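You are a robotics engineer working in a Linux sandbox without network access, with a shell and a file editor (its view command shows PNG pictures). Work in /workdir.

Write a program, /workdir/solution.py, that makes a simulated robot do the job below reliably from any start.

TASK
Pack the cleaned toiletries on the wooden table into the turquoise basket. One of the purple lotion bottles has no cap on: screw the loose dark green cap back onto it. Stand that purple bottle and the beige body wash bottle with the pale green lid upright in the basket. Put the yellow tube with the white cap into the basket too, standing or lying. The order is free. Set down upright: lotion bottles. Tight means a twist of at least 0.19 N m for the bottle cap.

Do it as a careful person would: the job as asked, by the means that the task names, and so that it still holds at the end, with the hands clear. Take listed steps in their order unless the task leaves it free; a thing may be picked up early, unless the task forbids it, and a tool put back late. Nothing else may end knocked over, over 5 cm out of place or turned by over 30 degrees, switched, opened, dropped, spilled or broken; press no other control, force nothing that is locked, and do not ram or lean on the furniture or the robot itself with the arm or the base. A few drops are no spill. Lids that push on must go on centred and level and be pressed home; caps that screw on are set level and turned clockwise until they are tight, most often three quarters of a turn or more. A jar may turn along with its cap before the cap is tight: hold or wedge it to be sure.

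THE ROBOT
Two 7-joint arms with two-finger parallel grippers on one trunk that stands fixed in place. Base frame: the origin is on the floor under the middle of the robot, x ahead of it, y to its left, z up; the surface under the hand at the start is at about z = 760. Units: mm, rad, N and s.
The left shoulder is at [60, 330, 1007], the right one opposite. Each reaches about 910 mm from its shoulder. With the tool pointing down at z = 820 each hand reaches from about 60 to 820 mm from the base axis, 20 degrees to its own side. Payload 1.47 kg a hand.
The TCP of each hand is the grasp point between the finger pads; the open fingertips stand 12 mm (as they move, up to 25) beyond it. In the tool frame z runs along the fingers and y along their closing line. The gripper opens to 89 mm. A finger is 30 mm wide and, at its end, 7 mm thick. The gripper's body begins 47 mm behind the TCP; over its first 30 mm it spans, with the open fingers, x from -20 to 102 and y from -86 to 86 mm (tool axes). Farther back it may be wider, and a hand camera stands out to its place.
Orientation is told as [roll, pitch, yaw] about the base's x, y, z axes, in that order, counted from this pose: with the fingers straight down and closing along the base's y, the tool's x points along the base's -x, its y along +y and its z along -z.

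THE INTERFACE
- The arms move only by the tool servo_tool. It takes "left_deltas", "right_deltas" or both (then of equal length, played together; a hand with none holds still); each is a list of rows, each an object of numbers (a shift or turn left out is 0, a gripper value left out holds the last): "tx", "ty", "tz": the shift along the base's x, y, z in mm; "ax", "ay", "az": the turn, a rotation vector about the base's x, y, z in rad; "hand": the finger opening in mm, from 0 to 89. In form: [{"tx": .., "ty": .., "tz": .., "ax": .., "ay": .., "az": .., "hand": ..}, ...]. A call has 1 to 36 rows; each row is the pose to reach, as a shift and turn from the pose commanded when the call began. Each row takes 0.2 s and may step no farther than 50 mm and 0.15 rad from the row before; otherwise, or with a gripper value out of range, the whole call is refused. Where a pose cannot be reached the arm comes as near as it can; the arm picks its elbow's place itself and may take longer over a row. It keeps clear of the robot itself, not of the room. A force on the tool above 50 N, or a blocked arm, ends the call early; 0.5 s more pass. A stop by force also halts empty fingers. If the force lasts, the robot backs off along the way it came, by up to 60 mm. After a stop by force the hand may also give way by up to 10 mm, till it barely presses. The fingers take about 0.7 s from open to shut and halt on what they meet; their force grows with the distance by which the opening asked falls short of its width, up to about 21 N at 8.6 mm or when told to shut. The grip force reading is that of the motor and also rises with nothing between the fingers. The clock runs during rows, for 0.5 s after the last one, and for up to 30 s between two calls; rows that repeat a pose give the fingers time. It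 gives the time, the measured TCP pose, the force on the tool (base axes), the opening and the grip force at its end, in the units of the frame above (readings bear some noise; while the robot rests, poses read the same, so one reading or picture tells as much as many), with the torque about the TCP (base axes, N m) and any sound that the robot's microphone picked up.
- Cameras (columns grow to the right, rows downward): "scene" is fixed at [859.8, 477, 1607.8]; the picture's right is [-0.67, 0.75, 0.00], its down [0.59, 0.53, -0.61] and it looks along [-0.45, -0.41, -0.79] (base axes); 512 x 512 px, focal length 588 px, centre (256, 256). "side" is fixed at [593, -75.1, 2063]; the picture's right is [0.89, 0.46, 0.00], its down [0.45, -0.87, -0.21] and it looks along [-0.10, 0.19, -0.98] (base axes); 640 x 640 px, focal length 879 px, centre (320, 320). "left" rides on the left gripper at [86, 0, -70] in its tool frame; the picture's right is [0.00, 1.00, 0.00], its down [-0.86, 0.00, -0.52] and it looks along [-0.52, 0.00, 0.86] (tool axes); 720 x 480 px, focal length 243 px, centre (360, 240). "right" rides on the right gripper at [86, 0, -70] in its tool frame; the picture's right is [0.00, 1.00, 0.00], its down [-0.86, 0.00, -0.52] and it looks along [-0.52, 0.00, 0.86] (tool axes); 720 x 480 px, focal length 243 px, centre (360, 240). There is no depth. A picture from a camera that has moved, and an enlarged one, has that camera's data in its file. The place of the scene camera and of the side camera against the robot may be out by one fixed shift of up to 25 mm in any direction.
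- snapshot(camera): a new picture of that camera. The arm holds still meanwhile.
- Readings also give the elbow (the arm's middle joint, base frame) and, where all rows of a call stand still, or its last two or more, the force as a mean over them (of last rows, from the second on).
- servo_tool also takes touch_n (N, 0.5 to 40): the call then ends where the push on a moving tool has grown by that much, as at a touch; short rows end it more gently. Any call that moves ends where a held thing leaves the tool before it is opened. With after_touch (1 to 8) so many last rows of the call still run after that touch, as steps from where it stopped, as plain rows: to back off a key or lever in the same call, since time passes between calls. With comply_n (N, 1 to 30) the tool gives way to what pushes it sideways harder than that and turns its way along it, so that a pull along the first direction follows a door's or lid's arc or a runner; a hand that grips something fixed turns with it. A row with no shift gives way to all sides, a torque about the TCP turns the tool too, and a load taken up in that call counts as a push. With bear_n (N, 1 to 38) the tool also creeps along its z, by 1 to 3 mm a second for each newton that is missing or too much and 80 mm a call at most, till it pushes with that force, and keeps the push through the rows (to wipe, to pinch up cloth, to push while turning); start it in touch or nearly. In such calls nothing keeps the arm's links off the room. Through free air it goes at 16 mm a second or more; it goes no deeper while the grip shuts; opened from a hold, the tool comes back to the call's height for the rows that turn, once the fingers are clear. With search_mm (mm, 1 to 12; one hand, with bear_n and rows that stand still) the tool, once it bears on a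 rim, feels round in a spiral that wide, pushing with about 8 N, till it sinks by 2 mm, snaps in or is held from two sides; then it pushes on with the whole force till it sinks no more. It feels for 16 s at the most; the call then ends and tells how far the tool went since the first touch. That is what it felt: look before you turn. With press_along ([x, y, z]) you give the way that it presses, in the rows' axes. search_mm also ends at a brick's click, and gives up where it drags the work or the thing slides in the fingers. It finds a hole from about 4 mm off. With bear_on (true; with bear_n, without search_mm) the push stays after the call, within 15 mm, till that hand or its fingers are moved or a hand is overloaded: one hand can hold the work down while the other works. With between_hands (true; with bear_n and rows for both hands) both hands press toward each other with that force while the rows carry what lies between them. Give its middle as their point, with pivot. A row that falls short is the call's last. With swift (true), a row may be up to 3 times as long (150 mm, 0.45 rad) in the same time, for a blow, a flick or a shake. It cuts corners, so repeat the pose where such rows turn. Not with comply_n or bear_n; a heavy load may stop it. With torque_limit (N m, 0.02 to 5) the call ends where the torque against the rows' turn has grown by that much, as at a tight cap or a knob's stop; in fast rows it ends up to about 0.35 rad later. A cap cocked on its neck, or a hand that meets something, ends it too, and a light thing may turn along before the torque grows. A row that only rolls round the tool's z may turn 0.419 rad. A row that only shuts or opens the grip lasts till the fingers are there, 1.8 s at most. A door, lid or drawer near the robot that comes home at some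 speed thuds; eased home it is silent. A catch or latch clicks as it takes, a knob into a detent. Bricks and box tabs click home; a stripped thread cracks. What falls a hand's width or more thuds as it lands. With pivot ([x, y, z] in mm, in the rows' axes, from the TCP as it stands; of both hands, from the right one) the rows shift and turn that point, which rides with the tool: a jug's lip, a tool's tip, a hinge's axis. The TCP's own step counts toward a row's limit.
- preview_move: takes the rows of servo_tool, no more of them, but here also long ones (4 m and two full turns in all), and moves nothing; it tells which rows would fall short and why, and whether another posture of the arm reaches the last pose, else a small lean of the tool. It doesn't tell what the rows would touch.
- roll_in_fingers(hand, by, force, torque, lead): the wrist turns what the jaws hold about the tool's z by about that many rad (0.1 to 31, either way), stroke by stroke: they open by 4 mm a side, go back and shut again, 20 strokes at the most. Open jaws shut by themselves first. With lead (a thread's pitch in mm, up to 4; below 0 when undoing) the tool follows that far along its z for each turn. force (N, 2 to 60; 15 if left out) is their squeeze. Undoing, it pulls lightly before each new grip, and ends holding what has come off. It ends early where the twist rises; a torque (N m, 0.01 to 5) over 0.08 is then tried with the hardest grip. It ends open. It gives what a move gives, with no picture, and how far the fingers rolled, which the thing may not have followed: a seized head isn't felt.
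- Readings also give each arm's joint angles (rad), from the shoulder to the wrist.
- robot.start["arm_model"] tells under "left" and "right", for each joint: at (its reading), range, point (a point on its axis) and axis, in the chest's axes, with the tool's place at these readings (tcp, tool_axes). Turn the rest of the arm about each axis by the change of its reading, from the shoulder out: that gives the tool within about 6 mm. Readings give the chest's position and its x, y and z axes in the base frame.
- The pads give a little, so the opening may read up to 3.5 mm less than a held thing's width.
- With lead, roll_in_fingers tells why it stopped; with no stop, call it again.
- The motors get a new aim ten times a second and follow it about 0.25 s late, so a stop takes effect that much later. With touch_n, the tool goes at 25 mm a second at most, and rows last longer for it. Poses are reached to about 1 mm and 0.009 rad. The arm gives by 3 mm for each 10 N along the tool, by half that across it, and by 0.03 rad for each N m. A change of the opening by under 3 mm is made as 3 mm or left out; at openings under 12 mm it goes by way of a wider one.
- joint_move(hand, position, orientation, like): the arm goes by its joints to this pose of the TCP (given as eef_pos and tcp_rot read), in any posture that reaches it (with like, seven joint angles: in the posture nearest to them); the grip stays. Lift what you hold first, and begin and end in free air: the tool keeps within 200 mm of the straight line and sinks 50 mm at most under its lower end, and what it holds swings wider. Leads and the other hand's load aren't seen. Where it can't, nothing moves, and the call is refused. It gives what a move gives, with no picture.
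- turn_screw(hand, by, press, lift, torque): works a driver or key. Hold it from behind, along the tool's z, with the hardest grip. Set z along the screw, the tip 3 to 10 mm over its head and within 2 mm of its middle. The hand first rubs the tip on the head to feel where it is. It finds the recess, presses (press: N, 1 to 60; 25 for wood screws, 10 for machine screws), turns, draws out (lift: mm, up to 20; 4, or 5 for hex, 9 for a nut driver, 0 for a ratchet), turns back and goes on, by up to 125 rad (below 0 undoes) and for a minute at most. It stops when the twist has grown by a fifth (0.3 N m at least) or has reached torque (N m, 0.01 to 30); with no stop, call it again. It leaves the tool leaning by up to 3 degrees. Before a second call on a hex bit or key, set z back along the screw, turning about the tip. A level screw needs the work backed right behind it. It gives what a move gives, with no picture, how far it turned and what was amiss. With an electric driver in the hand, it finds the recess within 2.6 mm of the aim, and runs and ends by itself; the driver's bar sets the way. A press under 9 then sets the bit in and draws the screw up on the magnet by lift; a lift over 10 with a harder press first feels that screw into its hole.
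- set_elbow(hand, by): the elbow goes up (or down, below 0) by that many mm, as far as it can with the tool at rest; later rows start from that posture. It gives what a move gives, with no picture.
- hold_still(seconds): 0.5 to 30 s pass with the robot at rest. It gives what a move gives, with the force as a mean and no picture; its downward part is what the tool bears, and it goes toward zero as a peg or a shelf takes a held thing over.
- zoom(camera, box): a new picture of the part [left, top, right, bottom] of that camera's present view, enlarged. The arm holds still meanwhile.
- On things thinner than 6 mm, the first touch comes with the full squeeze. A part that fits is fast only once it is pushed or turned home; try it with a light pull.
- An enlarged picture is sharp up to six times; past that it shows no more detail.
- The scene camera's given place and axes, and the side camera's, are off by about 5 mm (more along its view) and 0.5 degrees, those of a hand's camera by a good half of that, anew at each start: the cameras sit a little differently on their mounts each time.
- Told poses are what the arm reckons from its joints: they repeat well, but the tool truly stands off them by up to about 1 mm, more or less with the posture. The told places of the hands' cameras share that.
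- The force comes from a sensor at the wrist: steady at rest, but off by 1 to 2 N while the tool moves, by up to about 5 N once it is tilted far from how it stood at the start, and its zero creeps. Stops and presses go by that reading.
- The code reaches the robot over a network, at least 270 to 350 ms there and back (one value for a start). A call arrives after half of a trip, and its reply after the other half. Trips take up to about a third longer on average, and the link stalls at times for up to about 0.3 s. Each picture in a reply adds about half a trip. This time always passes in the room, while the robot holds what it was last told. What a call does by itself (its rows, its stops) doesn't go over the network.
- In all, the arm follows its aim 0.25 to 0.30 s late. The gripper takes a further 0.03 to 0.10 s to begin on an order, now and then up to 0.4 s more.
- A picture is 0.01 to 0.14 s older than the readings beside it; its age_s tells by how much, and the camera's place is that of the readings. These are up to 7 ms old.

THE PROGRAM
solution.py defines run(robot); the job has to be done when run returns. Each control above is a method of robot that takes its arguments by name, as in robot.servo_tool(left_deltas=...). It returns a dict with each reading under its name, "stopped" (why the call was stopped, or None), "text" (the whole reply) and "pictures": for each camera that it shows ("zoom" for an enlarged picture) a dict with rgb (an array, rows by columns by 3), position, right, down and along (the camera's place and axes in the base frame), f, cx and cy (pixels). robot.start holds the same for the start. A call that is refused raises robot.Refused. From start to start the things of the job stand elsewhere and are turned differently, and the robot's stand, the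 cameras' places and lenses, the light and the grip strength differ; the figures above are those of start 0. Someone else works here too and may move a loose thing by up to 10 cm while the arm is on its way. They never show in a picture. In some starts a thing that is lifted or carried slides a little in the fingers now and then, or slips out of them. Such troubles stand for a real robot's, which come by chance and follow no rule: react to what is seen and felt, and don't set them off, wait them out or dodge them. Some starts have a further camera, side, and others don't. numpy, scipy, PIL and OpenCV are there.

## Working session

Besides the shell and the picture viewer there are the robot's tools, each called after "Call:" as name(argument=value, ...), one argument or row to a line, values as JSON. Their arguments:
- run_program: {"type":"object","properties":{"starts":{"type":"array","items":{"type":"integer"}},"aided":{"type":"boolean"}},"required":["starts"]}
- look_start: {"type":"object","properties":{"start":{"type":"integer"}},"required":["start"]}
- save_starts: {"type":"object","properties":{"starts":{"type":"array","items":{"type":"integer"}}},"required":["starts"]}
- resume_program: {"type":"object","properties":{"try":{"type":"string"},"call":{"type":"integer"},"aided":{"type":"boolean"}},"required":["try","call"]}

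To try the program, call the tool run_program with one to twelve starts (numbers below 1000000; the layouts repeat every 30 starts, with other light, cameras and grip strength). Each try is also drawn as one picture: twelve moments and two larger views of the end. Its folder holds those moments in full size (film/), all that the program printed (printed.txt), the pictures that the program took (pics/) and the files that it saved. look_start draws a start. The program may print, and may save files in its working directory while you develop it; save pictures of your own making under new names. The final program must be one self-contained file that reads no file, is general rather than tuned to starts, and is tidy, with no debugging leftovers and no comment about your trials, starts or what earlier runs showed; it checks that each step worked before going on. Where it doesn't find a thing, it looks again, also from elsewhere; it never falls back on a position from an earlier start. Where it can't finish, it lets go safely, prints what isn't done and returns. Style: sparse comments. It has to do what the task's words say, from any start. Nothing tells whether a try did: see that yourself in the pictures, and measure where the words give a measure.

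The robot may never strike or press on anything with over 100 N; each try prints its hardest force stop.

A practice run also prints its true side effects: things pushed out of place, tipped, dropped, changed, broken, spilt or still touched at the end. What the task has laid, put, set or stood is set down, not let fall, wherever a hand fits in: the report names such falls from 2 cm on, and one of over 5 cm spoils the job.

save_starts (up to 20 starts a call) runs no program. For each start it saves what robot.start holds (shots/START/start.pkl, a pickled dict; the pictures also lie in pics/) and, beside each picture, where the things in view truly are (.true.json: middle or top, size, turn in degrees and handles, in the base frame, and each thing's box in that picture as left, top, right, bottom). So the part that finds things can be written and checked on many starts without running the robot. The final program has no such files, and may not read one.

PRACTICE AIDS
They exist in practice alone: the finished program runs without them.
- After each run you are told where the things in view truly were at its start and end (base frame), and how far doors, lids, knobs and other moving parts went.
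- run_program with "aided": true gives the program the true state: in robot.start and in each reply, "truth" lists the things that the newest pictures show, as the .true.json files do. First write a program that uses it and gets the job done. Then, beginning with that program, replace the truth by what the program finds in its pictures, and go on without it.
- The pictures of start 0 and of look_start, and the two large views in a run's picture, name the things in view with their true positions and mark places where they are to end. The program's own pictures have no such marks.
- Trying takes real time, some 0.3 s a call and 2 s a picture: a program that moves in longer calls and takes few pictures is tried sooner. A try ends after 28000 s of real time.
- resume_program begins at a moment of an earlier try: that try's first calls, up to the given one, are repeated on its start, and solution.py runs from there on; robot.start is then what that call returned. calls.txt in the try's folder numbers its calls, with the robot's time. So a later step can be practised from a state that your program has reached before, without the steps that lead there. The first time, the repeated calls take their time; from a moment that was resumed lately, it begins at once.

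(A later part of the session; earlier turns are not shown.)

```bash
cd /workdir && cat -n src/p3_plan.py | sed -n 1,270p
```

```text
     1	# ---------------------------------------------------------------- planning
     2	
     3	Thing = namedtuple('Thing', 'kind place')
     4	# take, hold: the tool pose in the frame of the thing as it is found and as it is put down; firm: fit for lifting
     5	Grasp = namedtuple('Grasp', 'take hold width opening firm cost')
     6	Pick = namedtuple('Pick', 'hand grasp pose column cost')
     7	Plan = namedtuple('Plan', 'pick place path retreat cost')
     8	RELEASE = 11.0
     9	# by how much a thing may slide down in the fingers without the opening telling
    10	SAG = {'open': 40.0, 'capped': 40.0, 'wash': 40.0, 'tube': 20.0, 'cap': 16.0}
    11	HOLDER, CAPPER = HANDS
    12	HOLD_HEIGHT, HOLD_OPENING = 102.0, 68.0
    13	TOE, GYRATION = 7.0, 45.0
    14	
    15	
    16	def points_of(kind):
    17	    return np.concatenate([points for _, points in SHAPES[kind].parts])
    18	
    19	
    20	def hull_of(kind):
    21	    return points_of(kind)[::2]
    22	
    23	
    24	def combined(a, b):
    25	    return np.hypot(np.maximum(a, 0), np.maximum(b, 0)) + np.minimum(np.maximum(a, b), 0)
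    26	
    27	
    28	def box_gap(x, y, a, b, corner):
    29	    return combined(abs(x) - a + corner, abs(y) - b + corner) - corner
    30	
    31	
    32	def thing_gap(kind, place, points):
    33	    """The points' distance from a thing, taken as solid down to the table."""
    34	    x, y, z = np.moveaxis(((points - place[..., None, :3]) @ rot_z(place[..., 3])).astype(np.float32), -1, 0)
    35	    if kind == 'basket':
    36	        outside = box_gap(x, y, 131, 92, 28)
    37	        wall = 12 + 0.2 * np.clip(RIM - z, 0, RIM)
    38	        return combined(np.maximum(outside, -wall - outside), z - RIM)
    39	    return np.min([combined(box_gap(x - at, y, a, b, corner), z - top)
    40	                   for at, a, b, corner, top in SHAPES[kind].posts], 0)
    41	
    42	
    43	def pose_at(place, local):
    44	    shift = (rot_z(place[..., 3]) @ local[..., :3, None])[..., 0]
    45	    heading = place[..., 3:] + local[..., 3:4]
    46	    return np.concatenate([place[..., :3] + shift, heading, local[..., 4:] + 0 * heading], -1)
    47	
    48	
    49	def place_under(pose, local):
    50	    yaw = pose[3] - local[3]
    51	    return np.r_[pose[:3] - rot_z(yaw) @ local[:3], yaw]
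    52	
    53	
    54	def local_pose(place, pose):
    55	    return np.r_[(pose[:3] - place[:3]) @ rot_z(place[3]), pose[3] - place[3], pose[4]]
    56	
    57	
    58	def load_points(kind, grasp):
    59	    return (hull_of(kind) - grasp.hold[:3]) @ tool_axes(grasp.hold)
    60	
    61	
    62	def penalty(value, least, plenty):
    63	    return np.where(value < least, np.inf, 8 * (np.maximum(plenty - value, 0) / (plenty - least)) ** 2)
    64	
    65	
    66	def seated(kind, along, heading, tilt, opening, lowest=0.0):
    67	    """The lowest pose at which the open hand sits over this part of a thing without touching it."""
    68	    back = 8 * np.sin(tilt)
    69	    pose = np.array([along - back * np.cos(heading), -back * np.sin(heading), 0, heading, tilt])
    70	    centres, radii = hand_at(pose, 40)
    71	    pose[2] = max(lowest, (np.where(radii < 8, 3.5, 12) + radii - centres[:, 2]).max())
    72	    centres, radii = hand_at(raised(pose, np.arange(0, 80.0)), opening)
    73	    palm = hand_balls(opening)[:, 2] < -40
    74	    clear = (thing_gap(kind, np.zeros(4), centres) - radii)[:, palm].min(1) > 9
    75	    return raised(pose, np.append(clear, True).argmax())
    76	
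    77	
    78	def grasps_of(kind):
    79	    found = []
    80	    if kind == 'cap':
    81	        for heading, opening in product(rad(np.arange(0, 360, 30)), (58, 46)):
    82	            pose = np.array([0, 0, 32, heading, 0])
    83	            found.append(Grasp(pose, pose, 32, opening, True, 2 * (opening < 50)))
    84	    elif kind != upright(kind):
    85	        _, middle, half = SHAPES[kind].posts[0][:3]
    86	        for (heading, sense), tilt, along in product(((0, 1), (np.pi, -1)), rad([-15, 0, 15, 30, 45, 60]), (0, 20, 40)):
    87	            take = seated(kind, along, heading, -sense * tilt, 89)
    88	            hold = np.array([AXIS_LYING - take[2], 0, middle + take[0], heading, sense * (np.pi / 2 - tilt)])
    89	            cost = 6 * (tilt - 0.7) ** 2 + abs(along - 20) / 20
    90	            found.append(Grasp(take, hold, 2 * half - 2, min(2 * half + 20, 89), True, cost))
    91	    elif kind == 'tube':
    92	        for heading, tilt in product((0, np.pi), rad(np.arange(-60, 61, 12))):
    93	            for (along, cost), opening in product(((14, 0), (-2, 1), (30, 2), (-16, 3)), (66, 54)):
    94	                pose = seated(kind, along, heading, tilt, opening)
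    95	                found.append(Grasp(pose, pose, 42, opening, True, cost + 2 * (opening < 60) + 2 * tilt ** 2))
    96	        for (along, width), heading, tilt, skew in product(((-22, 41), (45, 36)), (0, np.pi), range(-60, 61, 12), (0, -0.17, 0.17)):
    97	            pose = seated(kind, along, heading + skew, rad(tilt), 70)
    98	            found.append(Grasp(pose, pose, width, 58 + 45 * abs(skew), False, 10 + 12 * abs(skew)))
    99	        for tail, tilt in product((-18, -22, -26, -29, -32), (48, 56, 63)):
   100	            pose = seated(kind, tail - tilt / 5.3, 0, rad(tilt), 58)
   101	            found.append(Grasp(pose, pose, 40, 58, False, 10 + (tail + 18) ** 2 / 15))
   102	    else:
   103	        sides = [(0, 39, 0), (np.pi, 39, 0)] + [(turn, 61, 4) for turn in rad([90, 270]) if kind != 'wash']
   104	        for (heading, width, cost), tilt, spare in product(sides, rad(np.arange(-45, 46, 15)), (26, 14)):
   105	            pose = seated(kind, 0, heading, tilt, width + spare, 100)
   106	            cost += 2 * (spare < 20) + 2 * tilt ** 2 + max(pose[2] - 110, 0) / 6
   107	            found.append(Grasp(pose, pose, width, width + spare, True, cost))
   108	    highest = max(points_of(kind)[:, 2].max() - 45, 6 if kind == 'tube' else 10)
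   109	    return [grasp for grasp in found if grasp.take[2] - tip_depth(grasp.take[4]) <= highest]
   110	
   111	
   112	def tip_depth(tilt):
   113	    """How far the lowest corner of the shut fingers lies under the TCP."""
   114	    return 24.5 * np.cos(tilt) + 15 * abs(np.sin(tilt))
   115	
   116	
   117	def pushed(kind, place, foot, ways):
   118	    """The places that a lying thing passes as the fingertips, a row of discs, go along each way."""
   119	    places, passed = np.tile(place, (len(ways), 1)), []
   120	    for share in np.linspace(0, 1, 31)[1:]:
   121	        at = foot[thing_gap(kind, places, foot + share * ways[:, None]).argmin(1)] + share * ways
   122	        gap, along_x, along_y = thing_gap(kind, places, at[:, None] + [[0, 0, 0], [1, 0, 0], [0, 1, 0]]).T
   123	        normal = np.arctan2(gap - along_y, gap - along_x)
   124	        force = normal + np.clip(wrap(np.arctan2(ways[:, 1], ways[:, 0]) - normal), -0.45, 0.45)
   125	        x, y, _ = (at - places[:, :3]).T / GYRATION
   126	        lever = x * np.sin(force) - y * np.cos(force)
   127	        give = np.maximum(TOE - gap, 0) / (1 + lever ** 2)
   128	        places = places + (give * [np.cos(force), np.sin(force), 0 * give, lever / GYRATION]).T
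   129	        passed.append(places)
   130	    return np.stack(passed[9::10], 1)
   131	
   132	
   133	def height_needed(pose, opening):
   134	    centres, radii = hand_at(pose, opening)
   135	    return TABLE + TALLEST + 70 - (centres[:, 2] - radii).min()
   136	
   137	
   138	def way_up(hand, pose, opening):
   139	    """Poses from this one up to free air, drawn in where the arm is too short to go straight up."""
   140	    height = max(height_needed(pose, opening), 20)
   141	    inward = -np.r_[np.cos(azimuth(hand, pose)), np.sin(azimuth(hand, pose)), 0, 0, 0]
   142	    options = raised(pose, np.linspace(0, height, int(height / 12) + 2))[:, None] + np.arange(0, 240, 3)[:, None] * inward
   143	    fits = reach_left(hand, options) >= min(reach_left(hand, pose), 18) - 0.01
   144	    return options[np.arange(len(options)), fits.argmax(1)]
   145	
   146	
   147	def swept(plan, kind):
   148	    """Balls that cover what the arm and its load pass through in a plan."""
   149	    hand, grasp, pose = plan.pick[:3]
   150	    balls = [arm_balls(hand, easy_posture(hand, pose))]
   151	    for at in (pose, *plan.path[::4], plan.path[-1]):
   152	        load = from_tool(at, load_points(kind, grasp)[::5])
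   153	        balls += [np.column_stack(hand_at(at, grasp.opening))[::2], np.c_[load, np.full(len(load), 6)]]
   154	    balls = np.concatenate(balls)
   155	    balls = balls[balls[:, 2] - balls[:, 3] < TABLE + TALLEST]
   156	    return balls[:, :3], balls[:, 3]
   157	
   158	
   159	def shift_between(old, new):
   160	    """How far a thing has moved, with its turn counted at about half its length."""
   161	    shape = SHAPES[old.kind]
   162	    turn = wrap(new.place[3] - old.place[3], shape.period) if shape.period else 0
   163	    return np.hypot(*(new.place - old.place)[:2]) + abs(turn) * shape.parts[0][1][:, 0].max() / 2
   164	
   165	
   166	def spread(xs, ys, yaws, z):
   167	    return np.stack(np.meshgrid(xs, ys, z, yaws, indexing='ij'), -1).reshape(-1, 4).astype(float)
   168	
   169	
   170	class Scene:
   171	    """Where everything is, and the motions that keep clear of it."""
   172	
   173	    def __init__(self):
   174	        self.things = {}
   175	        self.table = self.edge = self.clutter = self.heights = None
   176	        self.least = 6.0
   177	        self.busy_arm = ()
   178	        self.grasps = {}
   179	
   180	    def set_room(self, table, heights):
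   181	        self.table, self.heights = table, heights
   182	        self.edge = ndimage.distance_transform_edt(table) * CELL
   183	        layers = [(top, CELL * np.where(heights < top, ndimage.distance_transform_edt(heights < top) - 1,
   184	                                        -ndimage.distance_transform_edt(heights >= top)))
   185	                  for top in np.unique(heights[heights > 0])]
   186	        self.clutter = np.array([np.min([np.full(table.shape, 300)] + [combined(flat, z - top) for top, flat in layers], 0)
   187	                                 for z in range(0, 300, 6)], np.float32)
   188	
   189	    def gap(self, points, radii=0.0, without=()):
   190	        """The least distance of each set of balls from everything on the table."""
   191	        level = np.clip((points[..., 2] - TABLE) // 6, 0, len(self.clutter) - 1).astype(int)
   192	        gaps = self.clutter[(level, *cells(points))]
   193	        for name, thing in self.things.items():
   194	            if name not in without:
   195	                gaps = np.minimum(gaps, thing_gap(thing.kind, thing.place, points))
   196	        for ball in self.busy_arm:
   197	            gaps = np.minimum(gaps, np.linalg.norm(points - ball[:3], axis=-1) - ball[3])
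   198	        return (gaps - radii).min(-1)
   199	
   200	    def arm_gap(self, hand, pose, without):
   201	        joints = easy_posture(hand, pose)
   202	        if joints is None:
   203	            return -np.inf
   204	        balls = arm_balls(hand, joints)[3:]
   205	        return min(self.gap(balls[:, :3], balls[:, 3], without), (balls[:, 2] - balls[:, 3]).min() - TABLE)
   206	
   207	    def grasps_of(self, kind):
   208	        if kind not in self.grasps:
   209	            self.grasps[kind] = grasps_of(kind)
   210	        return self.grasps[kind]
   211	
   212	    def over_basket(self, places):
   213	        if 'basket' not in self.things:
   214	            return False
   215	        basket = self.things['basket'].place
   216	        x, y, _ = ((places[..., :3] - basket[:3]) @ rot_z(basket[3])).T
   217	        return box_gap(x, y, 112, 73, 10) < 0
   218	
   219	    def standing(self, name, place):
   220	        return np.r_[place[:2], TABLE + BASKET_FLOOR * (name != 'basket' and self.over_basket(place)), place[3]]
   221	
   222	    def is_free(self, name, place):
   223	        outline = from_place(place, hull_of(upright(self.things[name].kind)))
   224	        return self.gap(outline, 0, (name,)) > 2 and self.edge[cells(outline)].min() > 10
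   225	
   226	    def hand_cost(self, hand, poses, openings, without, most_twist=2.6):
   227	        """How awkward or tight these poses are; infinite where the hand cannot be."""
   228	        turned = abs(twist(hand, poses))
   229	        cost = penalty(reach_left(hand, poses), self.least / 2 - 0.5, 45) + np.where(turned > most_twist, np.inf, 0.35 * turned ** 2)
   230	        some = np.isfinite(cost)
   231	        if some.any():
   232	            gaps = np.min([self.gap(*hand_at(poses[some], opening), without) for opening in openings], 0)
   233	            cost[some] += penalty(gaps, self.least, self.least + 12)
   234	        return cost
   235	
   236	    def column(self, hand, pose, opening, without):
   237	        """The way from a pose up to free air, or None if it is not clear."""
   238	        way = way_up(hand, pose, opening)
   239	        if reach_left(hand, way).min() < 0 or self.gap(*hand_at(way, opening), without).min() < min(self.least, 3):
   240	            return None
   241	        return way if min(self.arm_gap(hand, way[k], without) for k in (0, len(way) // 2, -1)) > self.least else None
   242	
   243	    def carry(self, hand, start, end, kind, grasp, without):
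   244	        """The lowest way that takes a held thing from start to end, or None."""
   245	        load = load_points(kind, grasp)
   246	        turn = twist(hand, end) - twist(hand, start)
   247	        length = np.hypot(*(end - start)[:2]) + 100 * abs(turn) + 150 * abs(end[4] - start[4])
   248	        t = np.linspace(0, 1, int(length / 12) + 2)
   249	        way = start + t[:, None] * (end - start)
   250	        way[:, 3] = azimuth(hand, way) + twist(hand, start) + t * turn
   251	        way[:, 3] += start[3] - way[0, 3]
   252	
   253	        def room(poses):
   254	            held = from_tool(poses, load)
   255	            gaps = np.minimum(self.gap(held, 0, without), self.gap(*hand_at(poses, grasp.width), without))
   256	            return gaps, held[..., 2].min(-1) - TABLE
   257	
   258	        ends = room(way[[0, -1]])[0] - 1
   259	        needed = np.minimum(np.minimum(ends[0] + 0.1 * t * length, ends[1] + 0.1 * (1 - t) * length), self.least + 12)
   260	        lifts = np.arange(20.0, 250, 14)
   261	        gaps, above = room(raised(way[:, None], lifts))
   262	        clear = (gaps >= needed[:, None]) & (above >= 11)
   263	        if not clear.any(1).all():
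   264	            return None
   265	        lift = ndimage.maximum_filter1d(lifts[clear.argmax(1)], 5, mode='nearest')
   266	        lift = np.minimum(np.maximum.accumulate(lift), np.maximum.accumulate(lift[::-1])[::-1])
   267	        for share in (1, 0.5) if self.least > 5 else (1, 0.5, 0):
   268	            path = raised(way, lift + share * SAG[kind] * np.where(lift > lifts[0], 1, 0.3))
   269	            if reach_left(hand, path).min() >= 3:
   270	                clear = min(self.arm_gap(hand, pose, without) for pose in path[::4]) >= self.least
```

```bash
cd /workdir && cat -n src/p3_plan.py | sed -n 270,530p
```

```text
   270	                clear = min(self.arm_gap(hand, pose, without) for pose in path[::4]) >= self.least
   271	                return path if clear and (self.least < 5 or is_smooth(hand, path)) else None
   272	        return None
   273	
   274	    def picks(self, name, without=(), hands=HANDS, firm=True, most=14):
   275	        """The best ways for either hand to take a thing."""
   276	        thing, found = self.things[name], []
   277	        for hand in hands:
   278	            options = []
   279	            for grasp in [grasp for grasp in self.grasps_of(thing.kind) if grasp.firm == firm]:
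   280	                pose = pose_at(thing.place, grasp.take)
   281	                cost = self.hand_cost(hand, pose[None], (grasp.opening, grasp.width), (name, *without))[0]
   282	                if np.isfinite(cost):
   283	                    options.append(Pick(hand, grasp, pose, None, cost + grasp.cost))
   284	            kept, count = set(), 0
   285	            for pick in sorted(options, key=lambda pick: pick.cost):
   286	                key = tuple(pick.grasp.take.round(1))
   287	                column = None if key in kept else self.column(hand, pick.pose, pick.grasp.opening, (name, *without))
   288	                if column is not None:
   289	                    found.append(pick._replace(column=column))
   290	                    kept.add(key)
   291	                    count += 1
   292	                    if count == most:
   293	                        break
   294	        return found
   295	
   296	    def put_cost(self, name, hand, grasp, places, without=()):
   297	        return self.hand_cost(hand, pose_at(places, grasp.hold), (grasp.width + RELEASE,), (name, *without))
   298	
   299	    def transfer(self, name, picks, places, costs, without=(), tries=60):
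   300	        """The best pick and place, with the way between them, or None."""
   301	        if not len(picks) or not len(places):
   302	            return None
   303	        kind, without = upright(self.things[name].kind), (name, *without)
   304	        total = np.array([pick.cost + costs + self.put_cost(name, pick.hand, pick.grasp, places, without)
   305	                          + 0.4 * abs(twist(pick.hand, pose_at(places, pick.grasp.hold)) - twist(pick.hand, pick.pose))
   306	                          for pick in picks])
   307	        for _ in range(tries):
   308	            i, j = np.unravel_index(total.argmin(), total.shape)
   309	            if not np.isfinite(total[i, j]):
   310	                break
   311	            pick, end = picks[i], pose_at(places[j], picks[i].grasp.hold)
   312	            path = self.carry(pick.hand, pick.pose, end, kind, pick.grasp, without)
   313	            retreat = None if path is None else self.column(pick.hand, end, pick.grasp.width + RELEASE, without)
   314	            if retreat is not None:
   315	                return Plan(pick, places[j], path, retreat, total[i, j])
   316	            near = np.hypot(*(places - places[j])[:, :2].T) < 25
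   317	            total[i, near & (abs(wrap(places[:, 3] - places[j, 3])) < 0.6)] = np.inf
   318	            total[i] += 0.4
   319	        return None
   320	
   321	    def pulls(self, name, without):
   322	        """Ways to draw a lying thing along by one end: pick, shift of the hand, places passed."""
   323	        place = self.things[name].place
   324	        for pick in self.picks(name, without, firm=False, most=6):
   325	            for turn, length in product(rad([-30, 0, 30]), (40, 80, 130)):
   326	                way = rot_z(place[3] + turn)[:, 0] * length * np.sign(pick.grasp.take[0])
   327	                yield pick, way, place + np.outer([1 / 3, 2 / 3, 1], np.r_[way, 0])
   328	
   329	    def pushes(self, name, without):
   330	        """Ways to push a lying thing with the shut fingertips: pick, shift of the hand, places passed."""
   331	        kind, place = self.things[name]
   332	        toes = from_place(place, spread(np.arange(-110, 111, 5), np.arange(-60, 61, 5), 0, 8)[:, :3])
   333	        toes = toes[abs(thing_gap(kind, place, toes) - TOE - 8) < 2.5]
   334	        headings, tilts = np.array(list(product(rad(np.arange(0, 360, 15)), rad([0, 25, 40, 50, 60])))).T
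   335	        ahead = np.interp(tilts, rad([25, 60]), [7, 12])
   336	        turned = np.c_[-ahead * np.cos(headings), -ahead * np.sin(headings), tip_depth(tilts) - 4.5, headings, tilts]
   337	        ways = np.array([rot_z(turn)[:, 0] * length for turn in rad(np.arange(0, 360, 22.5)) for length in (32, 46, 65, 90)])
   338	        for hand, toe in product(HANDS, toes):
   339	            poses = turned + np.r_[toe, 0, 0]
   340	            centres, radii = hand_at(poses, 0)
   341	            costs = self.hand_cost(hand, poses, (0,), (name, *without), 1.7) / 2
   342	            costs[(thing_gap(kind, place, centres) - radii).min(1) < 4] = np.inf
   343	            if np.isfinite(costs.min()):
   344	                pose = poses[costs.argmin()]
   345	                pick = Pick(hand, Grasp(*[local_pose(place, pose)] * 2, 0, 0, False, 0), pose, None, 12 + costs.min())
   346	                foot = toe - np.outer(np.arange(0, 21, 4), rot_z(pose[3])[:, 0])
   347	                outward = np.r_[(toe - SHOULDER[hand])[:2], 0]
   348	                safe = ways[(ways @ outward < 0) | (np.linalg.norm(outward) < 760)]
   349	                for way, passed in zip(safe, pushed(kind, place, foot, safe)):
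   350	                    if shift_between(Thing(kind, place), Thing(kind, passed[-1])) > 0.45 * np.linalg.norm(way):
   351	                        yield pick, way, passed
   352	
   353	    def slide(self, name, without=()):
   354	        """The best way to pull or push a lying thing to where it is easier to take, or None."""
   355	        kind, place = self.things[name]
   356	        options = [*self.pulls(name, without), *self.pushes(name, without)] if points_of(kind)[:, 2].max() < 50 else []
   357	        if not options:
   358	            return None
   359	        without, (picks, ways, passed) = (name, *without), zip(*options)
   360	        paths = np.array([pick.pose + np.outer([1 / 3, 2 / 3, 1], np.r_[way, 0, 0]) for pick, way in zip(picks, ways)])
   361	        passed, hull = np.array(passed), hull_of(kind)[::2]
   362	        ends, gaps = passed[:, -1], self.gap(from_place(passed, hull), 0, without)
   363	        span = np.min([np.hypot(*(ends[:, :3] - SHOULDER[hand])[:, :2].T) for hand in HANDS], 0)
   364	        costs = np.array([pick.cost / 4 for pick in picks]) + abs(span - 620) / 25 - np.minimum(gaps[:, -1], 40) / 6
   365	        costs[gaps.min(1) < min(self.gap(from_place(place, hull), 0, without) + 2 * self.least - 15, 4)] = np.inf
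   366	        costs[(self.edge[cells(ends)] < 70) & ~self.over_basket(place)] = np.inf
   367	        clear = []
   368	        for k in np.argsort(costs)[:np.isfinite(costs).sum()]:
   369	            if len(clear) < 120 and np.isfinite(self.hand_cost(picks[k].hand, paths[k], (picks[k].grasp.opening,), without)).all():
   370	                clear.append(k)
   371	        ease = np.min([grasp.cost + self.hand_cost(hand, pose_at(ends[clear], grasp.take), (grasp.opening,), without)
   372	                       for hand in HANDS for grasp in self.grasps_of(kind)], 0)
   373	        for cost, k in sorted(zip(costs[clear] + ease, clear))[:np.isfinite(ease).sum()]:
   374	            plan = self.slide_plan(picks[k], paths[k], ends[k], cost, without)
   375	            if plan:
   376	                return plan
   377	        return None
   378	
   379	    def slide_plan(self, pick, path, place, cost, without):
   380	        hand, grasp, pose = pick[:3]
   381	        column = self.column(hand, pose, grasp.opening, without if grasp.width else without[1:])
   382	        retreat = self.column(hand, path[-1], grasp.opening, without)
   383	        return None if column is None or retreat is None else Plan(pick._replace(column=column), place, path, retreat, cost)
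   384	
   385	    def basket_shifts(self, name):
   386	        """Plans to draw the basket a little away from a thing, with the shut fingers on its inner wall."""
   387	        basket, hull = self.things['basket'].place, hull_of('basket')
   388	        spots = from_place(basket, np.array([(90 * x, 52 * y, 52.0) for x, y in product((-1, 0, 1), repeat=2) if x or y]))
   389	        headings, tilts = np.array(list(product(rad(np.arange(0, 360, 30)), rad([0, 20])))).T
   390	        for spot in sorted(spots, key=lambda spot: -np.linalg.norm(spot - self.things[name].place[:3]))[:5]:
   391	            way = np.r_[(spot - basket[:3])[:2], 0, 0] / np.hypot(*(spot - basket[:3])[:2])
   392	            poses = np.c_[np.tile(spot + [0, 0, 24], (len(tilts), 1)), headings, tilts]
   393	            costs = [self.hand_cost(hand, poses, (0,), ()) for hand in HANDS]
   394	            side, k = np.unravel_index(np.argmin(costs), np.shape(costs))
   395	            if np.isfinite(costs[side][k]) and self.gap(from_place(basket + 45 * way, hull), 0, ('basket', *self.contents())) > 5:
   396	                pick = Pick(HANDS[side], Grasp(*[local_pose(basket, poses[k])] * 2, 0, 0, False, 0), poses[k], None, 0.0)
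   397	                plan = self.slide_plan(pick, poses[k] + np.outer([24, 48], np.r_[way, 0]), basket + 34 * way, 0.0, ('basket',))
   398	                if plan:
   399	                    yield plan
   400	
   401	    def changed(self, name, place):
   402	        """A copy of the scene with this thing at another place."""
   403	        scene = copy(self)
   404	        scene.things = dict(self.things)
   405	        scene.update(name, self.things[name]._replace(place=place))
   406	        return scene
   407	
   408	    def update(self, name, new):
   409	        """Notes a thing's new place; what is in the basket goes along with it."""
   410	        if name == 'basket' and name in self.things:
   411	            old = self.things[name].place
   412	            turn = wrap(new.place[3] - old[3], np.pi)
   413	            for inner, (kind, place) in self.contents().items():
   414	                self.things[inner] = Thing(kind, np.r_[new.place[:3] + rot_z(turn) @ (place - old)[:3], place[3] + turn])
   415	        self.things[name] = new
   416	
   417	    def contents(self):
   418	        return {name: thing for name, thing in self.things.items() if name != 'basket' and self.over_basket(thing.place)}
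   419	
   420	    def floor_places(self, kind, step, turn, without):
   421	        """Places on the basket's floor, and how clear each is of the walls and of what is packed."""
   422	        basket = self.things['basket'].place
   423	        local = spread(np.arange(-84, 85, step), np.arange(-48, 49, step),
   424	                       np.arange(0, SHAPES[kind].period - 0.01, rad(turn)), BASKET_FLOOR)
   425	        places = np.c_[from_place(basket, local[:, :3]), local[:, 3] + basket[3]]
   426	        gaps = self.gap(from_place(places, hull_of(kind)), 0, without)
   427	        return places[gaps >= self.least - 1], gaps[gaps >= self.least - 1]
   428	
   429	    def basket_places(self, name, later):
   430	        """Places in the basket that leave room for so many more bottles, and their costs."""
   431	        kind = upright(self.things[name].kind)
   432	        places, gaps = self.floor_places(kind, 6, 15, (name,))
   433	        costs = penalty(gaps, self.least - 1, 18)
   434	        if later and len(places):
   435	            slots, slot_gaps = self.floor_places('wash', 12, 30, (name,))
   436	            reachable = np.max([reach_left(hand, raised(pose_at(slots, grasp.hold), 100))
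   437	                                for hand in HANDS for grasp in self.grasps_of('wash')[::2] if abs(grasp.hold[4]) < 0.6], 0)
   438	            slots, slot_gaps = slots[reachable > 10], slot_gaps[reachable > 10]
   439	            outlines = from_place(slots, hull_of('wash')[24:36]).reshape(-1, 3) * [1, 1, 0] + [0, 0, TABLE]
   440	            beside, apart = (thing_gap(k, at, outlines).reshape(len(at), len(slots), -1).min(-1)
   441	                             for k, at in ((kind, places), ('wash', slots)))
   442	            room = np.zeros(len(places))
   443	            for margin in range(2, 21, 2):
   444	                free = ((beside >= margin) & (slot_gaps >= margin)).astype(np.float32)
   445	                if later > 1:
   446	                    free = free * (free @ (apart >= margin + 8).astype(np.float32))
   447	                room[free.any(1)] = margin
   448	            costs = costs + 1.5 * penalty(room, self.least - 1, 20)
   449	        return places[np.isfinite(costs)], costs[np.isfinite(costs)]
   450	
   451	    def table_places(self, name, without=()):
   452	        """Open places on the table, and their costs."""
   453	        thing = self.things[name]
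   454	        kind = upright(thing.kind)
   455	        places = spread(np.arange(330, 860, 30), np.arange(-330, 331, 30),
   456	                        thing.place[3] + np.arange(0, SHAPES[kind].period - 0.01, rad(22.5)), TABLE)
   457	        outlines = from_place(places, hull_of(kind)[::3])
   458	        costs = (penalty(self.gap(outlines, 0, (name, *without)), 14, 50) / 2 + np.where(self.over_basket(places), np.inf, 0)
   459	                 + penalty(self.edge[cells(outlines)].min(1), 30, 70) + 0.012 * np.hypot(*(places - thing.place)[:, :2].T))
   460	        return places[np.isfinite(costs)], costs[np.isfinite(costs)]
   461	
   462	    def packing_cost(self, name, places, later, without=()):
   463	        """How hard it is to pack the thing from each of these places."""
   464	        targets, target_costs = self.basket_places(name, later)
   465	        options = [((target_costs + self.put_cost(name, hand, grasp, targets, without)).min(initial=np.inf) + grasp.cost, hand, grasp)
   466	                   for hand in HANDS for grasp in self.grasps_of(upright(self.things[name].kind))
   467	                   if grasp.firm and grasp.opening > grasp.width + 20]
   468	        best = np.full(len(places), np.inf)
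   469	        for cost, hand, grasp in sorted(options, key=lambda option: option[0])[:10]:
   470	            poses = pose_at(places, grasp.take)
   471	            lifted = penalty(reach_left(hand, raised(poses, 60)), 3, 30)
   472	            best = np.minimum(best, cost + lifted + self.hand_cost(hand, poses, (grasp.opening,), (name, *without)))
   473	        return best
   474	
   475	    def holding(self, places, without=()):
   476	        """The side grips that steady a bottle and leave the cap free for the other hand: their poses and costs."""
   477	        found, without = [], ('bottle', *without)
   478	        for heading in (0, np.pi):
   479	            poses = pose_at(places, np.array([8 * np.cos(heading), 0, HOLD_HEIGHT, heading, rad(-70)]))
   480	            aside = abs(wrap(twist(HOLDER, poses) - np.pi))
   481	            cost = self.hand_cost(HOLDER, poses, (HOLD_OPENING,), without, np.pi) + np.where(aside > 0.9, np.inf, 2 * aside ** 2)
   482	            axis = poses[:, None, :3] - np.arange(0, 421, 60)[:, None] * tool_axes(poses)[:, None, :, 2] * [1, 1, 0.7]
   483	            cost += penalty(self.gap(axis[:, 3:], 85, without), 0, 25)
   484	            cost += penalty(np.hypot(*(poses[:, :3] - SHOULDER[HOLDER])[:, :2].T), 520, 620)
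   485	            if 'cap' in self.things and 'cap' not in without:
   486	                cost += penalty(np.hypot(*(axis - self.things['cap'].place[:3])[..., :2].T).min(0), 125, 180)
   487	            found.append((poses, cost))
   488	        return found
   489	
   490	    def hold(self, place):
   491	        """The best side grip on the bottle at this place, or None."""
   492	        for poses, (cost,) in sorted(self.holding(place[None]), key=lambda option: option[1][0]):
   493	            column = self.column(HOLDER, poses[0], HOLD_OPENING, ('bottle',)) if np.isfinite(cost) else None
   494	            if column is not None:
   495	                local = local_pose(place, poses[0])
   496	                return Pick(HOLDER, Grasp(local, local, 38, HOLD_OPENING, True, 0), poses[0], column, cost)
   497	        return None
   498	
   499	    def stations(self, without=()):
   500	        """Places on the table for capping the bottle, and their costs."""
   501	        places, costs = self.table_places('bottle', without)
   502	        costs = costs + 2 * self.capping_cost(places, without)
   503	        best = [k for k in np.argsort(costs)[:40] if np.isfinite(costs[k]) and (without or self.hold(places[k]))]
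   504	        return places[best], costs[best]
   505	
   506	    def capping_cost(self, places, without=()):
   507	        """How hard it is to hold the bottle at these places and to screw its cap on."""
   508	        above = pose_at(places, np.array([0, 0, 250, 0, 0]))
   509	        sweep = self.gap(above[:, None, :3], 100, ('bottle', 'cap', *without))
   510	        holding = np.min([cost for _, cost in self.holding(places, without)], 0)
   511	        return holding + penalty(reach_left(CAPPER, above), 12, 70) + penalty(sweep, 0, 20) + penalty(places[:, 1], -230, -100)
   512	
   513	
   514	def other(hand):
   515	    return HANDS[hand == 'left']
   516	
   517	
   518	def nearer(place):
   519	    return min(HANDS, key=lambda hand: np.linalg.norm(place[:3] - SHOULDER[hand]))
   520	
   521	
   522	def upright(kind):
   523	    return kind.removesuffix(' lying')
```

```bash
cd /workdir && cat -n src/p4_act.py | sed -n 1,345p
```

```text
     1	# ---------------------------------------------------------------- moving
     2	
     3	class Trouble(Exception):
     4	    """A step did not work out; the job goes on from a fresh look."""
     5	
     6	
     7	class NoWay(Trouble):
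     8	    """No motion was found for a step."""
     9	
    10	
    11	class Arms:
    12	    """The robot's controls in terms of tool poses."""
    13	
    14	    def __init__(self, robot):
    15	        self.robot, self.reading = robot, dict(robot.start)
    16	
    17	    def call(self, control, **arguments):
    18	        try:
    19	            reply = getattr(self.robot, control)(**arguments)
    20	        except self.robot.Refused as refusal:
    21	            raise Trouble(f'{control} was refused: {refusal}') from None
    22	        self.reading.update(reply)
    23	        return reply
    24	
    25	    def axes(self, hand):
    26	        return Rotation.from_euler('xyz', self.reading[hand + '_tcp_rot']).as_matrix() * [-1, 1, -1]
    27	
    28	    def pose(self, hand):
    29	        _, closing, along = self.axes(hand).T
    30	        heading = np.arctan2(closing[0], -closing[1])
    31	        tilt = np.arctan2(along[0] * np.cos(heading) + along[1] * np.sin(heading), -along[2])
    32	        return np.r_[self.reading[hand + '_eef_pos'], heading, tilt]
    33	
    34	    def opening(self, hand):
    35	        return self.reading[hand + '_opening']
    36	
    37	    def balls(self, hand):
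    38	        return np.r_[arm_balls(hand, self.reading[hand + '_joint angles']),
    39	                     np.column_stack(hand_at(self.pose(hand), self.opening(hand)))]
    40	
    41	    def rows(self, hand, way):
    42	        shifts = way[:, :3] - self.reading[hand + '_eef_pos']
    43	        turns = Rotation.from_matrix(tool_axes(way) @ self.axes(hand).T).as_rotvec()
    44	        rows = np.c_[shifts, turns]
    45	        lead_in = np.linspace(0, rows[0], int(np.linalg.norm(turns[0]) / 0.125) + 2)[1:-1]
    46	        return {hand + '_deltas': [dict(zip(('tx', 'ty', 'tz', 'ax', 'ay', 'az'), map(float, row)))
    47	                                   for row in (*lead_in, *rows)]}
    48	
    49	    def paced(self, hand, way, stride):
    50	        way = np.vstack([self.pose(hand), way])
    51	        way[:, 3] = np.unwrap(way[:, 3])
    52	        steps = np.diff(way, axis=0)
    53	        sizes = np.maximum(np.linalg.norm(steps[:, :3], axis=1) / stride, np.hypot(*steps[:, 3:].T) / 0.1)
    54	        marks = np.r_[0, np.cumsum(sizes + 1e-6)]
    55	        times = np.linspace(0, marks[-1], int(marks[-1]) + 2)[1:]
    56	        return np.stack([np.interp(times, marks, column) for column in way.T], -1)
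    57	
    58	    def follow(self, hand, way, stride=22.0, **options):
    59	        """Moves along these poses; tells why it stopped early, if it did."""
    60	        way = self.paced(hand, way, stride)
    61	        for first in range(0, len(way), 28):
    62	            stopped = self.call('servo_tool', **self.rows(hand, way[first:first + 28]), **options)['stopped']
    63	            if stopped:
    64	                return stopped
    65	        return None
    66	
    67	    def is_at(self, hand, pose):
    68	        error = self.pose(hand) - pose
    69	        return np.linalg.norm(error[:3]) < 7 and abs(wrap(error[3:])).max() < 0.12
    70	
    71	    def go(self, hand, way, stride=22.0, **options):
    72	        stopped = self.follow(hand, way, stride, **options)
    73	        if stopped or not self.is_at(hand, np.atleast_2d(way)[-1]):
    74	            raise Trouble(f'the {hand} hand did not get there: {stopped or "out of reach"}')
    75	
    76	    def grip(self, hand, opening):
    77	        if abs(self.opening(hand) - opening) > 2:
    78	            self.call('servo_tool', **{hand + '_deltas': [{'hand': float(opening)}] * 2})
    79	        return self.opening(hand)
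    80	
    81	    def travel(self, hand, pose):
    82	        """Goes from free air to free air by the joints."""
    83	        here = self.pose(hand)
    84	        if np.linalg.norm((here - pose)[:3]) < 40 and abs(wrap(here - pose)[3:]).max() < 0.3:
    85	            return self.go(hand, pose)
    86	        joints = easy_posture(hand, pose)
    87	        orientation = Rotation.from_matrix(tool_axes(pose) * [-1, 1, -1]).as_euler('xyz')
    88	        arguments = dict(hand=hand, position=pose[:3].tolist(), orientation=orientation.tolist(),
    89	                         like=None if joints is None else joints.tolist())
    90	        try:
    91	            self.call('joint_move', **arguments)
    92	        except Trouble:
    93	            if pose is REST[hand]:
    94	                raise
    95	            self.travel(hand, REST[hand])
    96	            self.call('joint_move', **arguments)
    97	        if not self.is_at(hand, pose):
    98	            raise Trouble(f'the {hand} hand did not get there')
    99	
   100	    def rest(self, hand):
   101	        if not self.is_at(hand, REST[hand]):
   102	            self.travel(hand, REST[hand])
   103	
   104	
   105	def mirrored(hand, x, y, z, heading, tilt):
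   106	    return np.array([x, y * SIDE[hand], z, rad(heading) * SIDE[hand], rad(tilt)])
   107	
   108	
   109	REST = {hand: mirrored(hand, 330, 400, 1130, -35, 55) for hand in HANDS}
   110	LOOKOUTS = [[(720, 170, 1075, -12, 38), (480, 130, 1080, 80, 0)],
   111	            [(640, 380, 1090, -50, 30), (360, 160, 1110, -10, 25)],
   112	            [(660, 20, 1070, 30, 12), (330, 330, 1090, 40, 10)]]
   113	
   114	
   115	# ---------------------------------------------------------------- the job
   116	
   117	SURE = 0.4
   118	TWIST = 0.28
   119	CAP_ABOVE, CAP_SEATED = 172.0, 147.5
   120	
   121	
   122	class Job:
   123	    def __init__(self, robot):
   124	        self.arms, self.scene = Arms(robot), Scene()
   125	        tables = colour_tables()
   126	        self.eyes = {hand: Eye(tables) for hand in HANDS}
   127	        self.kinds = {'basket': 'basket', 'bottle': 'open', 'wash': 'wash', 'tube': 'tube', 'cap': 'cap'}
   128	        self.foreign = np.zeros(GRID.shape[:2], bool)  # where the things stand that are no part of the job
   129	        self.held, self.sights, self.peered = {}, {}, set()
   130	        self.tight = self.basket_shifted = False
   131	
   132	    # ------------------------------------------------------------ looking
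   133	
   134	    def look(self, hand):
   135	        arms = self.arms
   136	        view = View(arms.call('snapshot', camera=hand)['pictures'][hand], self.eyes[hand], arms.pose(hand))
   137	        view.hide_fingers(arms.opening(hand))
   138	        if self.scene.table is not None:
   139	            view.note_table(self.scene.edge > 12)
   140	        for ball in arms.balls(other(hand)):
   141	            view.paint(view.usable, swollen(ball[None, :3], 0.9 * ball[3] + 1), 0)
   142	        for holder, (name, grasp) in self.held.items():
   143	            load = load_points(self.kinds[name], grasp)
   144	            view.paint(view.usable, from_tool(arms.pose(holder), swollen(load, 4)), 0)
   145	        return view
   146	
   147	    def settled(self, name, views, kind, place):
   148	        """The thing at this place, standing on the table or on the basket's floor, fitted to the views."""
   149	        return Thing(kind, refine(views, SHAPES[kind], self.scene.standing(name, place), 4))
   150	
   151	    def find(self, name, views, region, rivals=(), sure=SURE):
   152	        """The thing, standing or lying, in this region and clear of its rivals, or None."""
   153	        kind, things = self.kinds[name], [self.scene.things[rival] for rival in rivals if rival != 'basket']
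   154	        if kind == 'capped':
   155	            region = region & ~self.foreign
   156	
   157	        def possible(stance, place):
   158	            core = from_place(place, hull_of(stance) * [0.7, 0.3, 0.5])
   159	            return (region[cells(place)] and not (stance == 'open' and has_cap(views, place))
   160	                    and all(thing_gap(*thing, core).min() > -4 for thing in things))
   161	
   162	        found = [(score - 0.1 * (stance != kind) - 0.15 * self.foreign[cells(place)], stance, place)
   163	                 for stance in (kind, kind + ' lying') if stance in SHAPES
   164	                 for score, place in search(views, SHAPES[stance], region) if score > sure and possible(stance, place)]
   165	        score, *best = max(found, key=lambda item: item[0], default=[0])
   166	        return self.settled(name, views, *best) if score > sure - 0.05 else None
   167	
   168	    def survey(self):
   169	        """Finds every thing afresh, from more places as long as one is missing."""
   170	        scene, views = self.scene, []
   171	        for hand in HANDS:
   172	            self.arms.rest(hand)
   173	            self.arms.grip(hand, 89)
   174	        for lookouts in LOOKOUTS:
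   175	            for hand in HANDS:
   176	                for pose in [mirrored(hand, *lookout) for lookout in lookouts] + [REST[hand]]:
   177	                    self.arms.travel(hand, pose)
   178	                    views.append(self.look(hand))
   179	                self.eyes[hand].calibrate([view for view in views if view.eye is self.eyes[hand]], self.arms.opening(hand))
   180	            table, missing, self.sights, self.peered = table_top(views), [], {}, set()
   181	            inner = ndimage.binary_erosion(table, iterations=3)
   182	            for view in views:
   183	                view.note_table(inner)
   184	            for name in self.kinds:
   185	                old = scene.things.get(name)
   186	                new = (old and self.find(name, views, inner & around(old.place, 170), self.sights)
   187	                       or self.find(name, views, inner, self.sights))
   188	                if new:
   189	                    scene.update(name, new)
   190	                    self.sights[name] = list(views)
   191	                elif name not in scene.contents():
   192	                    missing.append(name)
   193	            if not missing:
   194	                break
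   195	        scene.things = {name: thing for name, thing in scene.things.items() if name not in missing}
   196	        known = [from_place(thing.place, points_of(thing.kind)) for thing in scene.things.values()]
   197	        scene.set_room(table, clutter_heights(views, table, known))
   198	        if not missing and not self.tight:
   199	            self.foreign = (scene.heights > 0) | ndimage.maximum_filter(scene.heights > 100, 13)
   200	
   201	    def observe(self, hand, *watched):
   202	        """Takes a picture and brings the things in it up to date; tells whether any has moved."""
   203	        view, scene, moved = self.look(hand), self.scene, False
   204	        for name in [name for name in self.kinds if name in scene.things and name not in dict(self.held.values())]:
   205	            old = scene.things[name]
   206	            shape = SHAPES[old.kind]
   207	            seen, bare = exposure(view, shape, old.place)
   208	            if seen < 0.35 or (name not in watched and bare < 0.12):
   209	                continue
   210	            new = self.settled(name, [view], *old)
   211	            if likeness([view], shape, new.place) < SURE or exposure(view, shape, new.place)[1] > 0.2:
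   212	                if bare < 0.25:
   213	                    continue
   214	                new = self.find(name, [view], (scene.edge > 12) & around(old.place, 170))
   215	                if not new or new.kind != old.kind:
   216	                    raise Trouble(f'the {name} is not where it was')
   217	            distance = np.linalg.norm(view.told - old.place[:3])
   218	            shift = shift_between(old, new) / max(9 if name == 'basket' else 6, distance / 55)
   219	            misfit = (seen > 0.6 and name not in scene.contents()
   220	                      and overlap([view], shape, old.place) < 0.85 * overlap([view], shape, new.place))
   221	            if (shift > 1 and bare > 0.1) or (shift > 2.2 and misfit):
   222	                self.sights[name], moved = [view], True
   223	                scene.update(name, new)
   224	            elif name in watched and name in self.sights and distance < 450:
   225	                self.sights[name] = self.sights[name][-10:] + [view]
   226	                scene.update(name, self.settled(name, self.sights[name], *old))
   227	        return moved
   228	
   229	    def peer(self, name):
   230	        """Takes a close look at a thing, once after each survey; False if it takes none."""
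   231	        arms, (kind, place) = self.arms, self.scene.things[name]
   232	        hand, top = nearer(place), points_of(kind)[:, 2].max()
   233	        outward = azimuth(hand, place)
   234	        for back, above in product((70, 110), (60, 110, 170)):
   235	            pose = np.r_[place[:3] + rot_z(outward) @ [-back, 0, top + above], outward, rad(55)]
   236	            column = self.scene.column(hand, pose, 89, ())
   237	            if name not in self.peered and column is not None and self.scene.gap(*hand_at(pose, 89)) > 15:
   238	                arms.rest(other(hand))
   239	                arms.travel(hand, column[-1])
   240	                arms.grip(hand, 89)
   241	                arms.go(hand, column[::-1], touch_n=4)
   242	                self.peered.add(name)
   243	                self.sights[name] = []
   244	                self.observe(hand, name)
   245	                self.rise(hand)
   246	                return True
   247	        return False
   248	
   249	    def inspect(self):
   250	        """Looks into the basket from above to see that all stands there as it should."""
   251	        scene, views = self.scene, []
   252	        basket = scene.things['basket'].place
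   253	        hand = nearer(basket)
   254	        self.arms.rest(other(hand))
   255	        outward = azimuth(hand, basket)
   256	        for back, aside, tilt in ((90, -80, 25), (90, 80, 25), (190, 0, 45)):
   257	            pose = np.r_[basket[:3] + rot_z(outward) @ [-back, aside, 300], outward, rad(tilt)]
   258	            self.arms.travel(hand, way_up(hand, pose, 89)[-1])
   259	            self.arms.grip(hand, 89)
   260	            views.append(self.look(hand))
   261	        for k, name in enumerate(self.kinds):
   262	            thing = self.find(name, views, around(basket, 120), list(self.kinds)[:k], 0.75 * SURE)
   263	            if not thing:
   264	                del scene.things[name]
   265	                raise Trouble(f'the {name} was not seen where it belongs')
   266	            scene.things[name] = thing
   267	        self.arms.rest(hand)
   268	
   269	    # ------------------------------------------------------------ taking and putting
   270	
   271	    def rise(self, hand):
   272	        pose, opening = self.arms.pose(hand), self.arms.opening(hand)
   273	        if height_needed(pose, opening) > 20:
   274	            self.arms.follow(hand, way_up(hand, pose, opening))
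   275	
   276	    def approach(self, name, pick, watcher=None):
   277	        """Brings the open hand round the thing, looking on the way; False if something has moved meanwhile."""
   278	        arms, (hand, grasp, _, column, _) = self.arms, pick
   279	        arms.grip(hand, grasp.opening)
   280	        arms.travel(hand, column[-1])
   281	        if self.observe(watcher or hand, name):
   282	            return False
   283	        top = points_of(self.scene.things[name].kind)[:, 2].max() + self.scene.things[name].place[2]
   284	        hover = min(np.searchsorted(column[:, 2], top + 50), len(column) - 1)
   285	        for way, options in ((column[hover:], {}), (column[:hover + 1], {'touch_n': 4})):
   286	            target = pose_at(self.scene.things[name].place, grasp.take)
   287	            change = np.r_[(target - pick.pose)[:3], wrap(target[3] - pick.pose[3]), 0]
   288	            stopped = arms.follow(hand, way[::-1] + change, **options)
   289	            if self.observe(watcher or hand, name):
   290	                self.rise(hand)
   291	                return False
   292	            if stopped or not arms.is_at(hand, way[0] + change):
   293	                raise Trouble(f'the {hand} hand did not get round the {name}')
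   294	        return True
   295	
   296	    def shut_on(self, name, hand, grasp):
   297	        aim = 0 if grasp.firm else max(grasp.width - 6, 0)
   298	        width = self.arms.grip(hand, aim)
   299	        if abs(width - grasp.width) > (8 if grasp.firm else 5):
   300	            self.arms.grip(hand, grasp.opening)
   301	            raise Trouble(f'the fingers did not shut on the {name} as they should')
   302	        return grasp._replace(width=width)
   303	
   304	    def take(self, name, planner, plan):
   305	        """Grips the thing; gives the plan that holds by then, or None if none is left."""
   306	        for _ in range(4):
   307	            if not len(self.scene.busy_arm):
   308	                self.arms.rest(other(plan.pick.hand))
   309	            if self.approach(name, plan.pick):
   310	                self.held[plan.pick.hand] = name, self.shut_on(name, *plan.pick[:2])
   311	                return plan
   312	            plan = planner()
   313	            if not plan:
   314	                return None
   315	        raise Trouble(f'the {name} keeps moving')
   316	
   317	    def carry(self, hand, way, stride=18.0, **options):
   318	        """Moves with the load; tells whether the move was stopped."""
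   319	        stopped = self.arms.follow(hand, way, stride, **options)
   320	        name, grasp = self.held[hand]
   321	        if self.arms.opening(hand) < 12 or 'leave' in (stopped or '') or 'left the' in (stopped or ''):
   322	            del self.held[hand]
   323	            raise Trouble(f'the {name} slipped out of the fingers')
   324	        return stopped
   325	
   326	    def carry_along(self, hand, path, watch=False):
   327	        """Carries the load in short legs, checking the grip after each; False if it sees that something has moved."""
   328	        name, grasp = self.held[hand]
   329	        start = self.arms.pose(hand)
   330	        lift = np.linspace(start, np.r_[start[:2], path[0, 2], start[3:]], 2)[1:]
   331	        for leg, stride in [(lift, 10)] + [(path[first:first + 8], 18) for first in range(1, len(path), 8)]:
   332	            if self.carry(hand, leg, stride):
   333	                raise Trouble(f'the {name} met something on the way')
   334	            if self.arms.opening(hand) < grasp.width - 3:
   335	                self.held[hand] = name, grasp._replace(width=self.arms.opening(hand), hold=raised(grasp.hold, SAG[self.kinds[name]] / 2))
   336	                raise Trouble(f'the {name} slid in the fingers')
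   337	            if not self.arms.is_at(hand, leg[-1]):
   338	                raise Trouble(f'the {name} could not be carried all the way')
   339	            if watch and leg is not lift and self.observe(hand, 'basket'):
   340	                return False
   341	        return True
   342	
   343	    def holding(self, hand):
   344	        return Pick(hand, self.held[hand][1], self.arms.pose(hand), None, 0.0)
   345	
```

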